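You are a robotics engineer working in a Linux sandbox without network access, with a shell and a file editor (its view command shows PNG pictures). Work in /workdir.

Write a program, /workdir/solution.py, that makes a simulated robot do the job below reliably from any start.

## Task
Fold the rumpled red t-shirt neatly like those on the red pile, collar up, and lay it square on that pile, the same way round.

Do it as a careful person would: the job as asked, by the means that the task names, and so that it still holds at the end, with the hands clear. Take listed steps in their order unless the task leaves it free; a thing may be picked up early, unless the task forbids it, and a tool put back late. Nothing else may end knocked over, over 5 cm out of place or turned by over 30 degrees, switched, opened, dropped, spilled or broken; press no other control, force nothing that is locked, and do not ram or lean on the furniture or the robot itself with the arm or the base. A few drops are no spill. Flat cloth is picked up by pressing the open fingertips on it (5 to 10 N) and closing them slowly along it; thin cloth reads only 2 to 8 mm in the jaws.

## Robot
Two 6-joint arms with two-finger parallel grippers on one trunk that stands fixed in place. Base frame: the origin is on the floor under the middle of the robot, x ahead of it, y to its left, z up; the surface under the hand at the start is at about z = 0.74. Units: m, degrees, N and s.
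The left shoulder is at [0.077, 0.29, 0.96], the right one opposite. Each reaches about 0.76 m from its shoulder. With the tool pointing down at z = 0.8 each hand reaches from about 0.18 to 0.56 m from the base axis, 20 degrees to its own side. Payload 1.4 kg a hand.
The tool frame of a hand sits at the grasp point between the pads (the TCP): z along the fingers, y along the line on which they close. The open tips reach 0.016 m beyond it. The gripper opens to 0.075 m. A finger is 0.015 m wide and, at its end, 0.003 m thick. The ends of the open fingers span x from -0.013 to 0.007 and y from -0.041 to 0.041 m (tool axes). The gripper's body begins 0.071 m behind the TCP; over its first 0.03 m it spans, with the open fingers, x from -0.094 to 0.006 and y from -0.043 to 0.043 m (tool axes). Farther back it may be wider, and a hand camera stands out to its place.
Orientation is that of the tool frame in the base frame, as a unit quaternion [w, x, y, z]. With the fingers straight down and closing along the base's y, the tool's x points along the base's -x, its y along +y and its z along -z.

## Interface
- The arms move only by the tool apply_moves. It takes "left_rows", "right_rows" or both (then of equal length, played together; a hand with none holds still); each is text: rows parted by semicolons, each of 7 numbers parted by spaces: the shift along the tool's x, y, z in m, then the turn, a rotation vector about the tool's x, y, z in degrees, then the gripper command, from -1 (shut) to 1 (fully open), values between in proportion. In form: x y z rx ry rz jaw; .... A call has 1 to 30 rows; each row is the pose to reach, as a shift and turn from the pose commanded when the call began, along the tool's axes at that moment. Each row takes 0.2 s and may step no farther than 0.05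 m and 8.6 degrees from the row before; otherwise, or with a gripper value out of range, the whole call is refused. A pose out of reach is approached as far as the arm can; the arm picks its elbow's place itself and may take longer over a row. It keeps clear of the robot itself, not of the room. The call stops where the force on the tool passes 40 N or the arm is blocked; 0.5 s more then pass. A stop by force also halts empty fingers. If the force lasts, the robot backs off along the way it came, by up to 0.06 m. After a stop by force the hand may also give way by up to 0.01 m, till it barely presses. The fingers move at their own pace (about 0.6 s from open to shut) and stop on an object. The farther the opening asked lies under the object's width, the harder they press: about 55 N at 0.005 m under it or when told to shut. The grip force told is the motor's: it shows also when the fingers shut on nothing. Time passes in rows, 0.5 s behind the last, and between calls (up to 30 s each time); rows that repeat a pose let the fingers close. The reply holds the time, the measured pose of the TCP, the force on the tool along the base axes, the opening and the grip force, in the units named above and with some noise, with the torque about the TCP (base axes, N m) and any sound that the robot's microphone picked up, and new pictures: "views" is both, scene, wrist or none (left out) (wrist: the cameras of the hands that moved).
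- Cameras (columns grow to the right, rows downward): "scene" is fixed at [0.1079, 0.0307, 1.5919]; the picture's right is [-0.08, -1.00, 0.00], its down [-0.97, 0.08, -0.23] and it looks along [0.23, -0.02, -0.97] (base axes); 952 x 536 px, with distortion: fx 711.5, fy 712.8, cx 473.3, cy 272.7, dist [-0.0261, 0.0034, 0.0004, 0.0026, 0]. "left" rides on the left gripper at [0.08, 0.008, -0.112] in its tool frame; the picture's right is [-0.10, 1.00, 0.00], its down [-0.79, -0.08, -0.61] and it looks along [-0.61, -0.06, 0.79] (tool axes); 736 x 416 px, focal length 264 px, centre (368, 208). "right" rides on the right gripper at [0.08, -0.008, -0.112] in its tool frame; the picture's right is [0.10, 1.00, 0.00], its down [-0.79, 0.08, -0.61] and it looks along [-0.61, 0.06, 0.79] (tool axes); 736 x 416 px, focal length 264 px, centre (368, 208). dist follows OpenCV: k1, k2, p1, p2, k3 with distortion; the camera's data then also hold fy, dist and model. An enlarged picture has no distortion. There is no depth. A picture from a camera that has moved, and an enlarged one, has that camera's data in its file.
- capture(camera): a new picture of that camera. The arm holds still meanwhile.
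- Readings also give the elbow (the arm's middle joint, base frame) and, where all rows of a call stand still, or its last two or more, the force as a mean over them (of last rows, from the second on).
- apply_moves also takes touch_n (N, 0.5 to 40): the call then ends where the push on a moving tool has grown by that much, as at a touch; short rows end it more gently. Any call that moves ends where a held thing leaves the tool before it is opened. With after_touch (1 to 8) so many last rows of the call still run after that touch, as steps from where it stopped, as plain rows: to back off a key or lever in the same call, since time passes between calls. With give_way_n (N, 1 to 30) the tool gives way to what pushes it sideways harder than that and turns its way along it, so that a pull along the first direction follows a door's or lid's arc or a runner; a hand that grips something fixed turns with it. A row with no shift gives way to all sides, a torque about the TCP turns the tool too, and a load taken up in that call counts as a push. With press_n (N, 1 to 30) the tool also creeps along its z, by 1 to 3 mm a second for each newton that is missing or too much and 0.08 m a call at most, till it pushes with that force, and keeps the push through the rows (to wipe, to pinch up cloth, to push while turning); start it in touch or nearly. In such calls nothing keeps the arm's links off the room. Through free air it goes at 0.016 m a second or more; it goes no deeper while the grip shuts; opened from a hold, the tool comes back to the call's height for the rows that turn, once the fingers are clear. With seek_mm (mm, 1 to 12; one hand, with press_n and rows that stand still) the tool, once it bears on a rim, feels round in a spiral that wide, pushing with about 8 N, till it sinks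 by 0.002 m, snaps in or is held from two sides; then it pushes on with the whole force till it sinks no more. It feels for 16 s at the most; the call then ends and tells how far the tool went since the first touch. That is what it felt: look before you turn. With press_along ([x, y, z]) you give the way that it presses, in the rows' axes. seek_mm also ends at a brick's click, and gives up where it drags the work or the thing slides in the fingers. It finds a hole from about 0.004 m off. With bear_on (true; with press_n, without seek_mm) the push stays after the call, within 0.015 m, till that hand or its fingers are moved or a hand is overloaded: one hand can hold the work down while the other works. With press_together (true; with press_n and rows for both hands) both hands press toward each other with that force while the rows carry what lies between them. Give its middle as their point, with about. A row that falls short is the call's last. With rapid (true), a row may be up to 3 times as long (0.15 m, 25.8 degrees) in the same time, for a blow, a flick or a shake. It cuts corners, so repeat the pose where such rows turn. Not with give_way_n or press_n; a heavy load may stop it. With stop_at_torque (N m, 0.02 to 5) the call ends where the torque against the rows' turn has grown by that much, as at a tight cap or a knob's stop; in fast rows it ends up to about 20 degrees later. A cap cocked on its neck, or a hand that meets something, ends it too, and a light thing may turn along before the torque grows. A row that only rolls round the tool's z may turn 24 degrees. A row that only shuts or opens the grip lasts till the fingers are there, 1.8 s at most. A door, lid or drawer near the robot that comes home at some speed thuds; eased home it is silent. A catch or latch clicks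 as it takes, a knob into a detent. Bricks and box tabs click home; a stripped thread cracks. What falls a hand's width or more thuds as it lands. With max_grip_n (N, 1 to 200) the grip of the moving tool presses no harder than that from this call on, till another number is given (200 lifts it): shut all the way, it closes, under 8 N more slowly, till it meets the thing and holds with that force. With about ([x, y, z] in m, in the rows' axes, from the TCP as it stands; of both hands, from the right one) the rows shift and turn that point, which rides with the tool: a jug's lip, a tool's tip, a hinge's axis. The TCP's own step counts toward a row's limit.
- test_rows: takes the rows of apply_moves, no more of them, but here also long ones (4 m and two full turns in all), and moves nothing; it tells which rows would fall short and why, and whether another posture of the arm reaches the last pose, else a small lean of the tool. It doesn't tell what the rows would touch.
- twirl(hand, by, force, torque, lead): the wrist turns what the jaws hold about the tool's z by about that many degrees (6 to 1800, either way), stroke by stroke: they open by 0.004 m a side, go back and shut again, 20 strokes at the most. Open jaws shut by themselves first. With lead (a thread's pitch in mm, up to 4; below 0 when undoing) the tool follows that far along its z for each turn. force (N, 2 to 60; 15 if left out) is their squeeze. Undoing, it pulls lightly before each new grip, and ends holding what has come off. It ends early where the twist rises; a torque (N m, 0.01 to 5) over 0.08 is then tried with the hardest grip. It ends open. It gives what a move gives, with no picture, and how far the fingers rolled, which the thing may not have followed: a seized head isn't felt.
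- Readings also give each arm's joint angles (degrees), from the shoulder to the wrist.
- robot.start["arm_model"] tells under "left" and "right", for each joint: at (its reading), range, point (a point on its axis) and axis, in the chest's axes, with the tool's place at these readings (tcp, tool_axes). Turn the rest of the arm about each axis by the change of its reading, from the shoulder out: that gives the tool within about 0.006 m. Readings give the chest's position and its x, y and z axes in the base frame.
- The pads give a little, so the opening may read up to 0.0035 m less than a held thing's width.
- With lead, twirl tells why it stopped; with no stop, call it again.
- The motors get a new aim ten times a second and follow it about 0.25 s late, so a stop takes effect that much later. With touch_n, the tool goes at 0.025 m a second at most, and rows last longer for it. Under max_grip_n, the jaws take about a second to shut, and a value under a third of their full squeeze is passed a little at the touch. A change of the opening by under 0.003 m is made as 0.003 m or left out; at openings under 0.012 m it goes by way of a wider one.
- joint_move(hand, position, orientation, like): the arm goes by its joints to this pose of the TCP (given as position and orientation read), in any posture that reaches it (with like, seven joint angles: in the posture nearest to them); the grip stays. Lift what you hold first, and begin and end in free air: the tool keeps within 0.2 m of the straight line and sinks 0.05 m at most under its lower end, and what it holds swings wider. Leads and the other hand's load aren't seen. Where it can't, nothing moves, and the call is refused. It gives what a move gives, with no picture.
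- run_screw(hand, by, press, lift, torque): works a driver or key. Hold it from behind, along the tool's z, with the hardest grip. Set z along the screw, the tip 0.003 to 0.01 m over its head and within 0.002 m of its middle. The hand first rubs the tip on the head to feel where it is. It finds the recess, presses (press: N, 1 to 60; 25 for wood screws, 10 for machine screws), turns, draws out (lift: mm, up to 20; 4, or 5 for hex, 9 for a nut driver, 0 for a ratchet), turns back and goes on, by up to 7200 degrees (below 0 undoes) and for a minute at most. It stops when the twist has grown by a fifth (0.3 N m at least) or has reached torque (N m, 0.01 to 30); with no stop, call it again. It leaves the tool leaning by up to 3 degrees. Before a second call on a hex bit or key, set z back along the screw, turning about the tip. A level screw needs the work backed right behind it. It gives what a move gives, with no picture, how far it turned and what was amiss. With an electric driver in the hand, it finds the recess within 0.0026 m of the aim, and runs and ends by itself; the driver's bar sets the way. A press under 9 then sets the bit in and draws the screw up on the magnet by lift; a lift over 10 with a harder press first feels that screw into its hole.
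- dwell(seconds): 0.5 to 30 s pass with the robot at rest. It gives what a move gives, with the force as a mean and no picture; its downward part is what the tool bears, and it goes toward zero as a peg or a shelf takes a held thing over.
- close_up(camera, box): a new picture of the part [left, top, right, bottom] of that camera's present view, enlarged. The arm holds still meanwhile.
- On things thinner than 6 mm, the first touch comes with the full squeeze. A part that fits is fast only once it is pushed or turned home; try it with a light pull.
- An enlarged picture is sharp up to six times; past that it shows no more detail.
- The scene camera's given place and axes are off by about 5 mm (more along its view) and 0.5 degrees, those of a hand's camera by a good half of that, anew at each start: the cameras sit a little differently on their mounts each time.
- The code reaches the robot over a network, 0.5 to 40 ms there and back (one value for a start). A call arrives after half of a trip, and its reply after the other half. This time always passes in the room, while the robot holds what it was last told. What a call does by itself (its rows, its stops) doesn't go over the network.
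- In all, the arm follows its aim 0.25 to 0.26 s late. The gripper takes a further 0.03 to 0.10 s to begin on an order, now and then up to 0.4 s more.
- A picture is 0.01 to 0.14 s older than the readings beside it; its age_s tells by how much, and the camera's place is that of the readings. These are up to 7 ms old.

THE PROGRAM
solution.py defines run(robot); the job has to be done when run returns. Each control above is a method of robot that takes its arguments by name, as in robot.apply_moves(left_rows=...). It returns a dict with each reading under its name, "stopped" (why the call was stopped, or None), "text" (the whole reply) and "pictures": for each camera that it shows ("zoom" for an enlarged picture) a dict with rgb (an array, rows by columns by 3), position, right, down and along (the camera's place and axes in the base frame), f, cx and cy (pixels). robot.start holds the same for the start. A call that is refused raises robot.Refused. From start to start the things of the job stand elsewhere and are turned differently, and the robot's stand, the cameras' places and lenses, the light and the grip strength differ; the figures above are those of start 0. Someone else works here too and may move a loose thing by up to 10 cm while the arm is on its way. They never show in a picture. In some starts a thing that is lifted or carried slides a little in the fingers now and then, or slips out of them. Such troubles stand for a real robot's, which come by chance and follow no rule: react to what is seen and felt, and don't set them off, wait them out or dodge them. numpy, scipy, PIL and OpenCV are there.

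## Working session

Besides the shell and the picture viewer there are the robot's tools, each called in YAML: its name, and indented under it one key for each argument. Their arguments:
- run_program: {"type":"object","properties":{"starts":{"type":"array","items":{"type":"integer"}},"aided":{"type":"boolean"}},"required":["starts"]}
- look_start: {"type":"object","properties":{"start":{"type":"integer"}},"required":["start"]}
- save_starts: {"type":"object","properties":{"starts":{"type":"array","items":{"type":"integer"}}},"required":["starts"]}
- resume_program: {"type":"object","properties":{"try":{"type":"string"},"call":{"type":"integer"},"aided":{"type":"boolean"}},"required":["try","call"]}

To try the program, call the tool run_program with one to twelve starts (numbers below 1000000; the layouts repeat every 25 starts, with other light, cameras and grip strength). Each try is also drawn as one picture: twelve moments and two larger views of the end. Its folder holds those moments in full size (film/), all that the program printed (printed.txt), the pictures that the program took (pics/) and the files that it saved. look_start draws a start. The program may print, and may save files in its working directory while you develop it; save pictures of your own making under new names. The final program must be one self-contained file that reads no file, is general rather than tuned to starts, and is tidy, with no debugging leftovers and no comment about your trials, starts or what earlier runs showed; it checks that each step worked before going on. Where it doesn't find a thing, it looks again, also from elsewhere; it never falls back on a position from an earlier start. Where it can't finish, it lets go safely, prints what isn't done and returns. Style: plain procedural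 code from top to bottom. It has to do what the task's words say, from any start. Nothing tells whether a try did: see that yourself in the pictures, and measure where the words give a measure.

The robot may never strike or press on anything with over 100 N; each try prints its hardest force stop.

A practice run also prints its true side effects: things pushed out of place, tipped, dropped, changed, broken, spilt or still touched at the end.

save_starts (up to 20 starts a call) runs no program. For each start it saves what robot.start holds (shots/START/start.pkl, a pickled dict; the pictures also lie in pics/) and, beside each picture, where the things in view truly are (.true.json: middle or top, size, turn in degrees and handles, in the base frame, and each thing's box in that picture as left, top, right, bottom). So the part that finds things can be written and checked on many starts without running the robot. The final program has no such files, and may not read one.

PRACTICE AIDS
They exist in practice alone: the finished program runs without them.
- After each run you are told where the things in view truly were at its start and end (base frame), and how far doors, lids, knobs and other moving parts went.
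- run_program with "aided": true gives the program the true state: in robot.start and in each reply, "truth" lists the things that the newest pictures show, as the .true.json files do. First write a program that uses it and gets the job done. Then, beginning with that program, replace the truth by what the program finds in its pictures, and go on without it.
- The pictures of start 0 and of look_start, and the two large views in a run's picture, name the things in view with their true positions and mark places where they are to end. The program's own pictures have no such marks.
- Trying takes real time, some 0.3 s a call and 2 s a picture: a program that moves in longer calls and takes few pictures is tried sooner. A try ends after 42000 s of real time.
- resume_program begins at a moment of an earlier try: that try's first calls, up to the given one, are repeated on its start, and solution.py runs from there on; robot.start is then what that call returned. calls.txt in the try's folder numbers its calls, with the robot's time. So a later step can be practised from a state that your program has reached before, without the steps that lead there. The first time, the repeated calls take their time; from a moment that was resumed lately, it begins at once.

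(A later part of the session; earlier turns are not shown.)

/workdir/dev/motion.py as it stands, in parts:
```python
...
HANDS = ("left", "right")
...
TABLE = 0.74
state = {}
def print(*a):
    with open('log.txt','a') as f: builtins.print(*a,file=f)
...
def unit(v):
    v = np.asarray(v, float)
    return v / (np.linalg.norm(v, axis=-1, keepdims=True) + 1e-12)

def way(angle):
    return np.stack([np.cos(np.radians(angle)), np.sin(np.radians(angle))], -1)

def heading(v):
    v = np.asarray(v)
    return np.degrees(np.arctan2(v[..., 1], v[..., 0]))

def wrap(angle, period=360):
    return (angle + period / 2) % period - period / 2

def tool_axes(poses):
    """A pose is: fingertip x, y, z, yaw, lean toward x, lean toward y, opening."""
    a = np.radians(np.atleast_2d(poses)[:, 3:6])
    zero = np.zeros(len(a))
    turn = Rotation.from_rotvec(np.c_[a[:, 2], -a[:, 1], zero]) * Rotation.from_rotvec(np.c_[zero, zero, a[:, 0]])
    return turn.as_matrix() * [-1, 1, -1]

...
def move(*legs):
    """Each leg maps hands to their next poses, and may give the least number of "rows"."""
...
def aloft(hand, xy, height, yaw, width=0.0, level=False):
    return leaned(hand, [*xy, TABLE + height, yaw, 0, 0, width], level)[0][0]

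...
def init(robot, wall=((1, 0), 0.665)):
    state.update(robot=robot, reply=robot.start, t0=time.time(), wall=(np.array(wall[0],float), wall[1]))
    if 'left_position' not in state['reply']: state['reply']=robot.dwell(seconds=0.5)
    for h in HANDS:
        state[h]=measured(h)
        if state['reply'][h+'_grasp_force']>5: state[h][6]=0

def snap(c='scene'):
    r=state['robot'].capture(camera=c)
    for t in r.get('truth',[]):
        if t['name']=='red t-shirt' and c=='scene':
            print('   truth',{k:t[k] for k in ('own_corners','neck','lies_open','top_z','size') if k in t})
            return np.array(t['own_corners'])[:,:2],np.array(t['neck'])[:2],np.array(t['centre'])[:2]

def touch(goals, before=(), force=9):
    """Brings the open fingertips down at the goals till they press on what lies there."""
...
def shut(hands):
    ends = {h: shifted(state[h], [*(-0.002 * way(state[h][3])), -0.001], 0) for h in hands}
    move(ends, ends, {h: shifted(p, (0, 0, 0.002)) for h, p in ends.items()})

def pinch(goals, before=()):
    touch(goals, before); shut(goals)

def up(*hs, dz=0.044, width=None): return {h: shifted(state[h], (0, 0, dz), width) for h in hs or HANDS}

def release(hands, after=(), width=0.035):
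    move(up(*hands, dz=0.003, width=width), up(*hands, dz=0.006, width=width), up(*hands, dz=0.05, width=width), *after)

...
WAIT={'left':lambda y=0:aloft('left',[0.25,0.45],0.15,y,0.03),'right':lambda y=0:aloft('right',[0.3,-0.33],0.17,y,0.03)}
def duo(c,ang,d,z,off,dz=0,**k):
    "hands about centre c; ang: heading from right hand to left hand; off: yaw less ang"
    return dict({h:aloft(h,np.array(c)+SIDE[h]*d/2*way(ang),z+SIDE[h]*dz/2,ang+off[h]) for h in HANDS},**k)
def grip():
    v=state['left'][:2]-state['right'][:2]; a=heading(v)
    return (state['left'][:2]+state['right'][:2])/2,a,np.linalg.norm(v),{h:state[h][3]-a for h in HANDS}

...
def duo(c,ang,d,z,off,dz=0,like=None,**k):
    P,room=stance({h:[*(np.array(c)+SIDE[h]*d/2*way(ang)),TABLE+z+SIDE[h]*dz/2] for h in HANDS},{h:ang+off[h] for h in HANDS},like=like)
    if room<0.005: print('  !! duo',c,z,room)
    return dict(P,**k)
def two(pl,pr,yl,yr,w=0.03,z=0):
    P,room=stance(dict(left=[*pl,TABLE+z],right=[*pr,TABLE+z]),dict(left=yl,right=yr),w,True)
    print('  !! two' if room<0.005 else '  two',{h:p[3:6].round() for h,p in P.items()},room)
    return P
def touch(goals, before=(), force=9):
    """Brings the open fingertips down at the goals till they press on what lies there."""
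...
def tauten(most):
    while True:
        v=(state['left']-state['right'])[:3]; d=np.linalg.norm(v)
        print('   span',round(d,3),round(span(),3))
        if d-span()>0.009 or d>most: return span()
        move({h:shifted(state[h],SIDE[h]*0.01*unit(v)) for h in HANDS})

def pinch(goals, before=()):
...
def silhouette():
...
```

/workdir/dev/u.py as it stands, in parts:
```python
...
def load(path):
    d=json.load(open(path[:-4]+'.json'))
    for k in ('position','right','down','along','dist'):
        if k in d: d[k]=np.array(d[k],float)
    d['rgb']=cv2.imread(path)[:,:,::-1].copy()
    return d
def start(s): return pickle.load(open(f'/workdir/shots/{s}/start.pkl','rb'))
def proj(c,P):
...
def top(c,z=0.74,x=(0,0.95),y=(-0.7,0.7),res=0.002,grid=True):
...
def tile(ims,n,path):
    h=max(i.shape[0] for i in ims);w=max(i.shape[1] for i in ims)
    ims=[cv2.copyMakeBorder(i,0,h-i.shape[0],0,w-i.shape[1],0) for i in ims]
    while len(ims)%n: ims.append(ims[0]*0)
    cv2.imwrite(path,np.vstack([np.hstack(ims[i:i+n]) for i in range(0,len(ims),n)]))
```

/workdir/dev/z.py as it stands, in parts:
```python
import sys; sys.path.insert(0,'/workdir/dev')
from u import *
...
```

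View /workdir/pics/a.png

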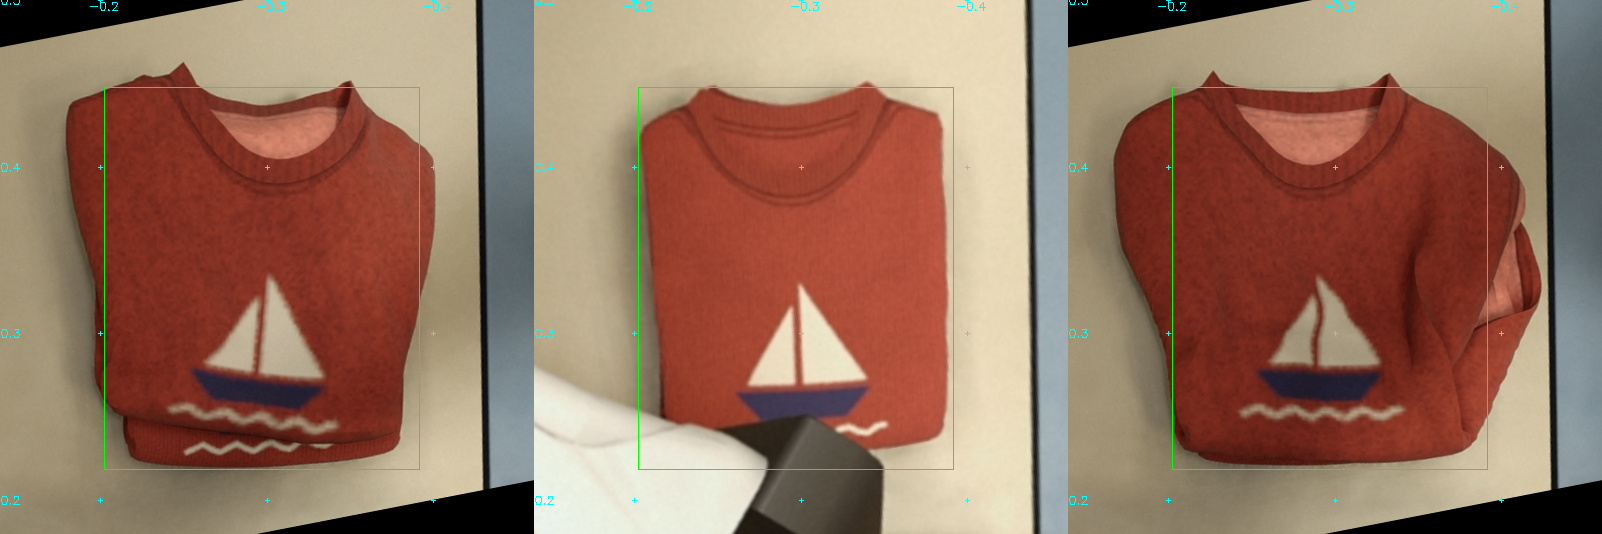

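```bash
cd /workdir; cat > /tmp/s.py <<'E'
import sys; sys.path.insert(0,'/workdir/dev')
from u import *
ims=[]
S=sorted(int(s) for s in os.listdir('/workdir/shots') if s.isdigit())
for s in S:
    c=load(f'/workdir/shots/{s}/pics/000_scene.png')
    T=json.load(open(f'/workdir/shots/{s}/pics/000_scene.true.json'))
    if s==0: print({k:(v[:3] if isinstance(v,list) else v) for k,v in T.items()})
    im=top(c,x=(0.05,0.95),y=(-0.7,0.75),res=0.0045,grid=False)
    cv2.putText(im,str(s),(5,20),0,0.6,(0,255,0),2); ims.append(im)
    cv2.drawMarker(im,(int(0.75/0.0045),int(0.55/0.0045)),(255,255,0),0,9)
tile(ims,6,'/workdir/pics/a.png')
E
python3 /tmp/s.py | cut -c1-1500
```

```text
{'time_s': 0.0, 'things': [{'name': 'red t-shirt', 'centre': [0.372, 0.009, 0.762], 'corners': [[0.278, 0.097, 0.745], [0.276, -0.048, 0.755], [0.411, -0.078, 0.756], [0.46, 0.077, 0.75]], 'top_z': 0.805, 'own_corners': [[0.334, -0.031, 0.743], [0.374, 0.016, 0.742], [0.426, -0.036, 0.741], [0.289, 0.1, 0.741]], 'lies_open': 0.22, 'neck': [0.402, 0.059, 0.742], 'box': [398, 146, 570, 312]}, {'name': 'folded red t-shirt', 'centre': [0.333, -0.297, 0.771], 'size': [0.189, 0.229, 0.021], 'yaw': -89.0, 'tilt': 0, 'foot_top_z': [0.761, 0.782], 'box': [653, 144, 823, 325]}, {'name': 'folded red t-shirt', 'centre': [0.344, -0.304, 0.75], 'size': [0.189, 0.229, 0.021], 'yaw': -91.0, 'tilt': 0, 'foot_top_z': [0.738, 0.762], 'box': [663, 226, 682, 319]}]}
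```

View /workdir/pics/a.png

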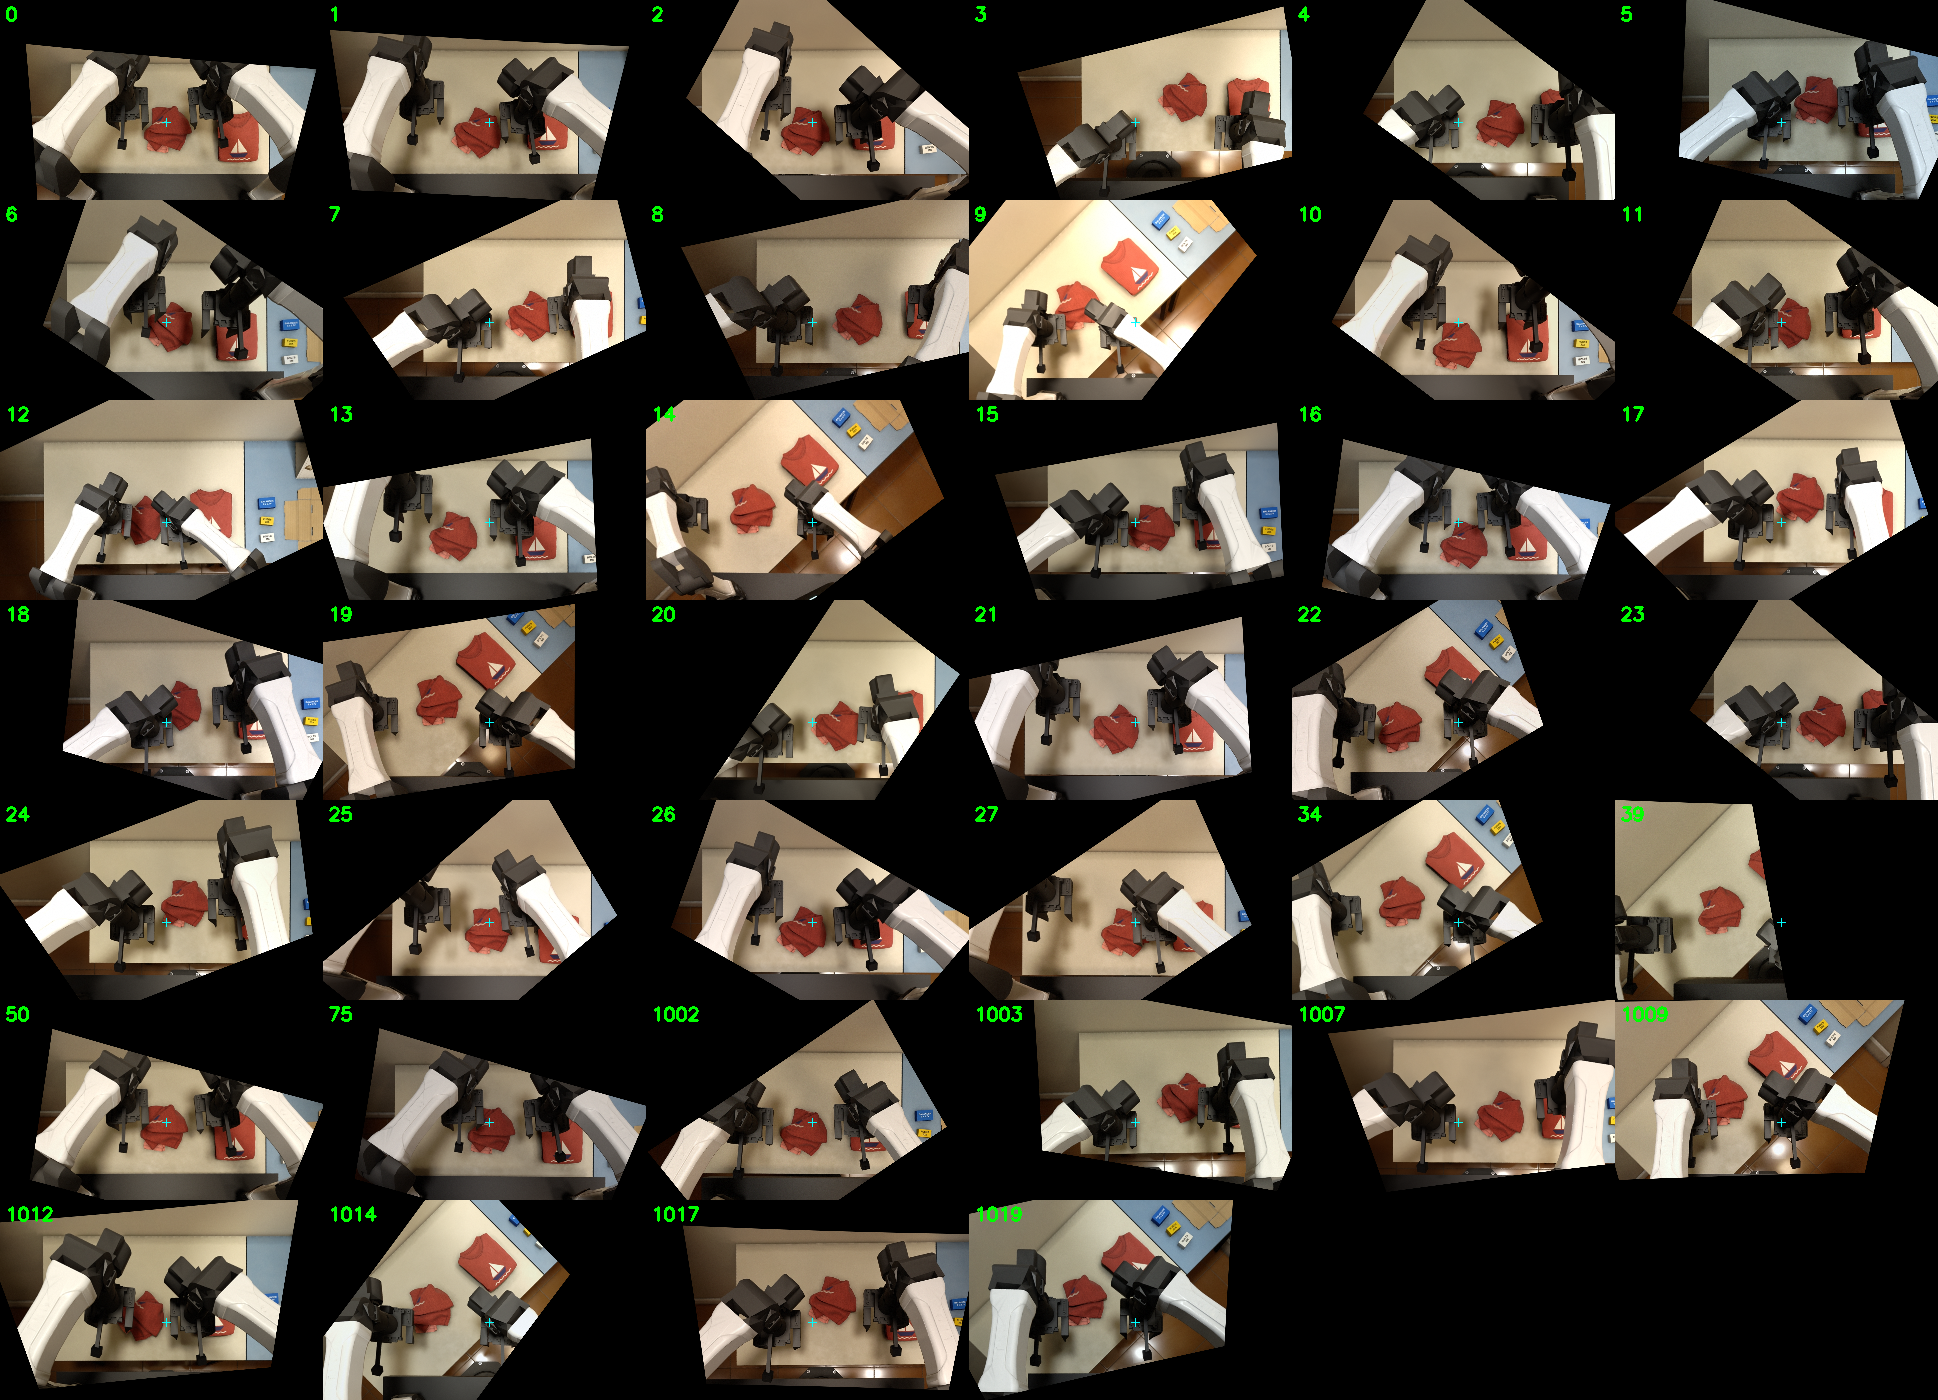

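```bash
cd /workdir; cat >> dev/motion.py <<'E'

def pose_of(tip, axes, width):
    lean = unit(axes[:2, 2]) * np.degrees(np.arccos(np.clip(-axes[2, 2], -1, 1)))
    pose = np.r_[tip, 0, lean, width]
    pose[3] = -heading((tool_axes(pose)[0].T @ axes)[:, 0])
    return pose
def turned(pose, tip, rotvec):
    return pose_of(tip, Rotation.from_rotvec(np.radians(rotvec)).as_matrix() @ tool_axes(pose)[0], pose[6])
def strip_pose(A0):
    import cv2
    p=silhouette()
    if len(p)<9: return np.array([0.41,0.04]),A0,0.08
    (cx,cy),(u,v),t=cv2.minAreaRect(p.astype(np.float32)); A=A0+wrap(t-A0,90)
    for _ in range(2):
        a=way(A); s=p@a; t=p@way(A+90); s0=np.percentile(s,1.5)+0.2
        E=np.arange(-0.17,0.16,0.01); C=[(t[abs(s-s0-e)<0.005].max()+t[abs(s-s0-e)<0.005].min())/2 for e in E]
        A+=np.degrees(np.polyfit(E,C,1)[0])
    k=abs(s-s0)<0.01
    mid=s0*a+(t[k].max()+t[k].min())/2*np.array([-a[1],a[0]]); b=np.ptp(t[k])/2
    print('strip',A,mid,b,np.ptp(s),[float(np.ptp(t[abs(s-s0-e)<0.005]).round(3)) for e in (-0.18,-0.1,0,0.1,0.15)])
    return mid,A,b
E
cat > solution.py <<'E'
import sys; sys.path.insert(0,'/workdir/dev')
from motion import *
from motion import print
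def T(c,A,b,z,ll,lr,w,tilt=0,yl=0,**k):
    n=way(A-90); c=np.array(c); C,S_=way(tilt)
    return dict(left=np.r_[c-b*C*n,TABLE+z-b*S_,A-90+yl,ll*way(A-90+yl),w],right=np.r_[c+b*C*n,TABLE+z+b*S_,A-90,(tilt-lr)*n,w],**k)
def run(robot):
    init(robot); W=[dict(left=WAIT['left'](),right=WAIT['right'](0))]
    ps=np.array([0.583,0.106-0.077]); ph=np.array([0.225,0.100-0.080])
    pinch(two(ps,ph,-10,-10))
    c,a,d,off=grip(); A=48; C=np.array([0.345,0.085]); N=way(A-90); d+=0.015
    D=lambda q,z,e=0,**k: duo(C+q*N,A,d+e,z,off,**k)
    move(up(),duo(c+[0,0.06],20,d,0.16,off),D(0.16,0.335)); d=tauten(0.385)
    move(D(-0.025,0.16,dz=0.025,step=0.035),D(-0.005,0.148,dz=0.025),D(0.115,0.043,step=0.035),D(0.148,0.018))
    release(HANDS,W,0.025); c,n,m=snap()
    mid,A,b=strip_pose(A); b-=0.018
    G=T(mid,A,b,0.004,38,10,0.05)
    touch(G,[T(mid,A,0.09,0.13,38,10,0.05)]); shut(HANDS)
    if min(state['reply'][h+'_width'] for h in HANDS)<0.001: return
    move(T(mid,A,b,0.05,45,20,0),T(mid,A,b,0.25,55,25,0)); snap('left'); snap('right'); snap()
    y=-0.297
    move(T([0.43,-0.1],25,b,0.28,60,25,0),T([0.445,y+0.06],0,b,0.27,80,25,0,17,20),T([0.44,y+0.06],0,b,0.24,80,25,0,17,20,rows=2),T([0.36,y+0.02],0,b,0.18,75,25,0,8,15,step=0.035),T([0.275,y],0,b,0.095,60,22,0,0,10,step=0.035),T([0.24,y],0,b,0.06,55,20,0,0,10)); snap()
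    move(up(dz=0.006,width=0.03),up(dz=0.006,width=0.03),T([0.24,y],0,0.09,0.11,45,15,0.03,rows=2),dict(left=aloft('left',[0.4,0.1],0.25,-60,0.03),right=aloft('right',[0.3,-0.6],0.25,-90,0.03))); snap()
    robot.close_up(camera='scene',box=[500,140,880,410])
E
python3 dev/dry.py 0 | cut -c1-200
```

```text
dry time 31.7
```

resume_program:
  try: "022_start100"
  call: 31
  aided: true

```text
start 100: the program ran to its end; ended at 94 s after 19 calls; force stops 0; side effects: none; picture: runs/039_start100/film.png
truly, at the start (base frame, m): red t-shirt middle [0.372, 0.009, 0.762], its own corners (two of the hem, then the upper outer ends) [[0.334, -0.031, 0.743], [0.374, 0.016, 0.742], [0.426, -0.036, 0.741], [0.289, 0.1, 0.741]], the middle of its top edge [0.402, 0.059, 0.742], 22% lying open; folded red t-shirt middle [0.333, -0.297, 0.771], turned -89.0 degrees; folded red t-shirt middle [0.344, -0.304, 0.75], turned -91.0 degrees; balancer pack middle [0.385, -0.547, 0.749], turned -86.0 degrees; fuse pack middle [0.305, -0.547, 0.748], turned -95.0 degrees; bolt pack middle [0.23, -0.547, 0.748], turned -83.0 degrees
truly, at the end (base frame, m): red t-shirt middle [0.326, -0.282, 0.798], its own corners (two of the hem, then the upper outer ends) [[0.421, -0.241, 0.787], [0.387, -0.32, 0.794], [0.379, -0.242, 0.815], [0.409, -0.226, 0.801]], the middle of its top edge [0.436, -0.298, 0.783], 28% lying open; fuse pack middle [0.305, -0.547, 0.748], turned -95.0 degrees; bolt pack middle [0.23, -0.547, 0.748], turned -83.0 degrees; flat card box inner wall middle [0.31, -0.657, 0.741], turned to -0.0 degrees (shut 90.0, open 0.0); balancer pack middle [0.385, -0.547, 0.749], turned -86.0 degrees; flat card box wall top middle [0.31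, -0.688, 0.741], turned to -0.0 degrees (shut 90.0, open 0.0); flat card box front wall middle [0.31, -0.719, 0.741], turned to -0.0 degrees (shut 90.0, open 0.0); flat card box right front ear middle [0.191, -0.72, 0.741], turned to -0.0 degrees (shut 90.0, open 0.0); flat card box left front ear middle [0.429, -0.72, 0.741], turned to -0.0 degrees (shut 90.0, open 0.0); flat card box middle [0.31, -0.82, 0.741], turned -180.0 degrees; flat card box right side middle [0.191, -0.82, 0.741], turned to -0.0 degrees (shut 90.0, open 0.0); flat card box left side middle [0.429, -0.82, 0.741], turned to -0.0 degrees (shut 90.0, open 0.0); folded red t-shirt middle [0.333, -0.297, 0.771], turned -89.0 degrees; folded red t-shirt middle [0.344, -0.304, 0.75], turned -91.0 degrees; flat card box back wall middle [0.31, -0.922, 0.741], turned to -0.0 degrees (shut 90.0, open 0.0); flat card box right back ear middle [0.191, -0.92, 0.741], turned to 0.0 degrees (shut 90.0, open 0.0)
truly, parts that move: flat card box inner wall turns from 90 (shut) to 0 (open) degrees: -0 at the start, -0 to -0 on the way, -0 at the end; flat card box wall top turns from 90 (shut) to 0 (open) degrees: -0 at the start, -0 to -0 on the way, -0 at the end; flat card box right front ear turns from 90 (shut) to 0 (open) degrees: -0 at the start, -0 to -0 on the way, -0 at the end; flat card box front wall turns from 90 (shut) to 0 (open) degrees: -0 at the start, -0 to -0 on the way, -0 at the end; flat card box left front ear turns from 90 (shut) to 0 (open) degrees: -0 at the start, -0 to -0 on the way, -0 at the end; flat card box right side turns from 90 (shut) to 0 (open) degrees: -0 at the start, -0 to -0 on the way, -0 at the end; flat card box left side turns from 90 (shut) to 0 (open) degrees: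 -0 at the start, -0 to -0 on the way, -0 at the end; flat card box back wall turns from 90 (shut) to 0 (open) degrees: -0 at the start, -0 to -0 on the way, -0 at the end
```

```bash
cd /workdir; cat runs/039*/log.txt | cut -c1-300 | tail -11; cat > /tmp/s.py <<'E'
import sys; sys.path.insert(0,'/workdir/dev')
from u import *
fs=sorted(glob.glob('/workdir/runs/039_start100/pics/*scene.png'))
ims=[top(load(fs[1]),x=(0.18,0.68),y=(-0.2,0.3),res=0.001,z=0.755),top(load(fs[-2]),x=(0.18,0.68),y=(-0.5,0.0),res=0.001,z=0.8)]
im=top(load(glob.glob('/workdir/runs/039_start100/pics/*zoom.png')[0]),x=(0.18,0.5),y=(-0.46,-0.14),res=0.0006,z=0.8); ims.append(im)
P=np.array([[0.333+a*0.1145,-0.297+b*0.0945] for a,b in ((1,1),(1,-1),(-1,-1),(-1,1))])
cv2.polylines(im,[np.c_[(-0.14-P[:,1])/0.0006,(0.5-P[:,0])/0.0006].astype(np.int32)],True,(0,255,0))
tile(ims,3,'/workdir/pics/a.png')
E
python3 /tmp/s.py
```

```text
[442] t=77.4 lr | [0.252 0.45  0.89 ] [-0. -0. -0.] e=[2. 0. 0.] F=[2.2, 0.4, -0.7] w=0.0312 | [ 0.3   -0.33   0.911] [ 0. -0. -0.] e=[-0.  0.  1.] F=[1.7, -0.3, -1.9] w=0.0284  
   truth {'own_corners': [[0.25, -0.096, 0.741], [0.303, -0.133, 0.748], [0.449, 0.148, 0.749], [0.504, 0.114, 0.741]], 'neck': [0.544, 0.182, 0.742], 'lies_open': 0.46, 'top_z': 0.784}
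strip 50.571250415980515 [0.40469647 0.02263133] 0.08595758560975943 0.44181823984914204 [0.151, 0.161, 0.171, 0.162, 0.161]
[485] t=81.5 lr | [0.359 0.058 0.751] [-40.  31. -26.] e=[ 7. -8.  8.] F=[-3.1, 2.1, 9.4] w=0.049 | [ 0.455 -0.02   0.747] [-39.  -8.   6.] e=[-2.  1.  4.] F=[-4.2, -1.0, 5.0] w=0.0494  
[525] t=82.7 lr | [0.358 0.058 0.752] [-39.  31. -26.] e=[ 7. -9.  8.] F=[-2.6, 1.1, 6.4] w=0.0044 | [ 0.454 -0.016  0.746] [-40.  -8.   7.] e=[-2.  4.  2.] F=[-6.2, -4.1, 3.3] w=0.0051  
[593] t=85.3 lr | [0.353 0.065 0.993] [-40.  42. -36.] e=[ 1. -1.  3.] F=[0.8, -1.5, -1.9] w=0.0044 | [ 0.453 -0.019  0.988] [-40.  -0.  30.] e=[-4.  1. -2.] F=[5.8, 2.5, 1.5] w=0.0045  
   truth {'own_corners': [[0.37, 0.032, 0.793], [0.417, -0.011, 0.801], [0.382, 0.078, 0.853], [0.377, 0.048, 0.821]], 'neck': [0.421, 0.055, 0.793], 'lies_open': 0.13, 'top_z': 1.007}
[711] t=90.4 lr | [ 0.241 -0.234  0.81 ] [-80.  10. -56.] e=[ 1. -5. 10.] F=[-0.3, -1.1, 4.4] w=0.0044 | [ 0.242 -0.361  0.804] [-90.   0.  21.] e=[2. 4. 4.] F=[0.6, 0.2, 2.7] w=0.0045  
   truth {'own_corners': [[0.421, -0.242, 0.79], [0.386, -0.32, 0.795], [0.376, -0.242, 0.816], [0.408, -0.227, 0.803]], 'neck': [0.436, -0.298, 0.783], 'lies_open': 0.26, 'top_z': 0.825}
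[772] t=93.8 lr | [0.4   0.099 0.991] [-60.   9.  -6.] e=[ 0. -1.  1.] F=[-6.0, 4.7, -3.6] w=0.0304 | [ 0.302 -0.599  0.993] [-90.   6.  -8.] e=[2. 1. 3.] F=[-4.8, 6.7, -4.6] w=0.0305  
   truth {'own_corners': [[0.421, -0.241, 0.787], [0.387, -0.32, 0.794], [0.379, -0.242, 0.815], [0.409, -0.226, 0.801]], 'neck': [0.436, -0.298, 0.783], 'lies_open': 0.28, 'top_z': 0.822}
```

View /workdir/pics/a.png

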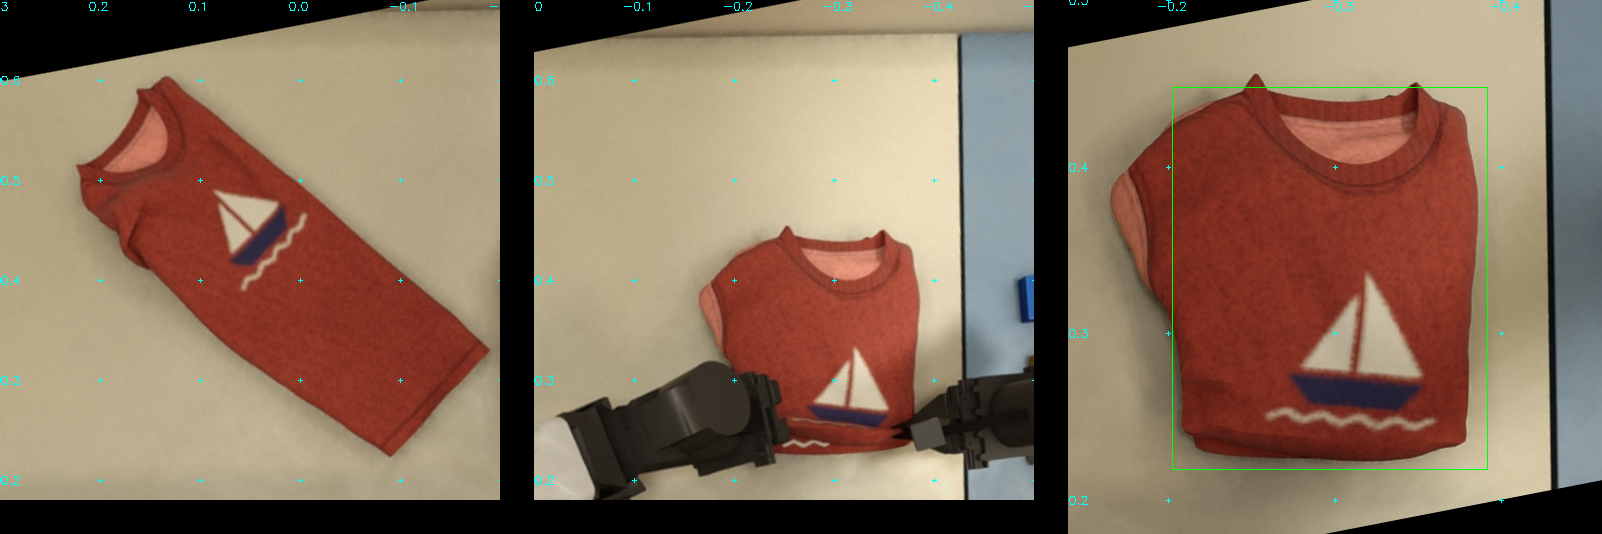

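```bash
cd /workdir; cat > /tmp/s.py <<'E'
import sys; sys.path.insert(0,'/workdir/dev')
from u import *
ims=[]
fs=[f'/workdir/shots/{s}/pics/000_{c}.png' for s in (0,5,6,9,12,14,20,1002) for c in ('scene','left','right')]+['/workdir/runs/022_start100/pics/038_scene.png','/workdir/runs/015_start0/pics/017_scene.png','/workdir/runs/031_start100/pics/056_right.png']
for f in fs:
    im=cv2.imread(f); b=cv2.GaussianBlur(im.astype(np.float32),(0,0),1.2)+4
    L=np.log(b); u=L[...,2]-L[...,1]; v=L[...,1]-L[...,0]
    H=np.zeros((200,260,3),np.uint8); k=b[...,2]>40
    i=np.clip(((0.9-v[k])*160).astype(int),0,199); j=np.clip(((u[k]+0.2)*130).astype(int),0,259)
    cnt=np.zeros((200,260)); np.add.at(cnt,(i,j),1)
    H[i,j]=np.clip(im[k]*1.3,0,255); H[cnt<6]=255
    for x in (0,0.5,1,1.5): H[::3,int((x+0.2)*130)]=0
    for y in (0,0.5): H[int((0.9-y)*160),::3]=0
    ims.append(np.hstack([cv2.resize(im,(355,200),interpolation=cv2.INTER_AREA),H]))
tile(ims,3,'/workdir/pics/a.png')
E
python3 /tmp/s.py
```

```text
(no output)
```

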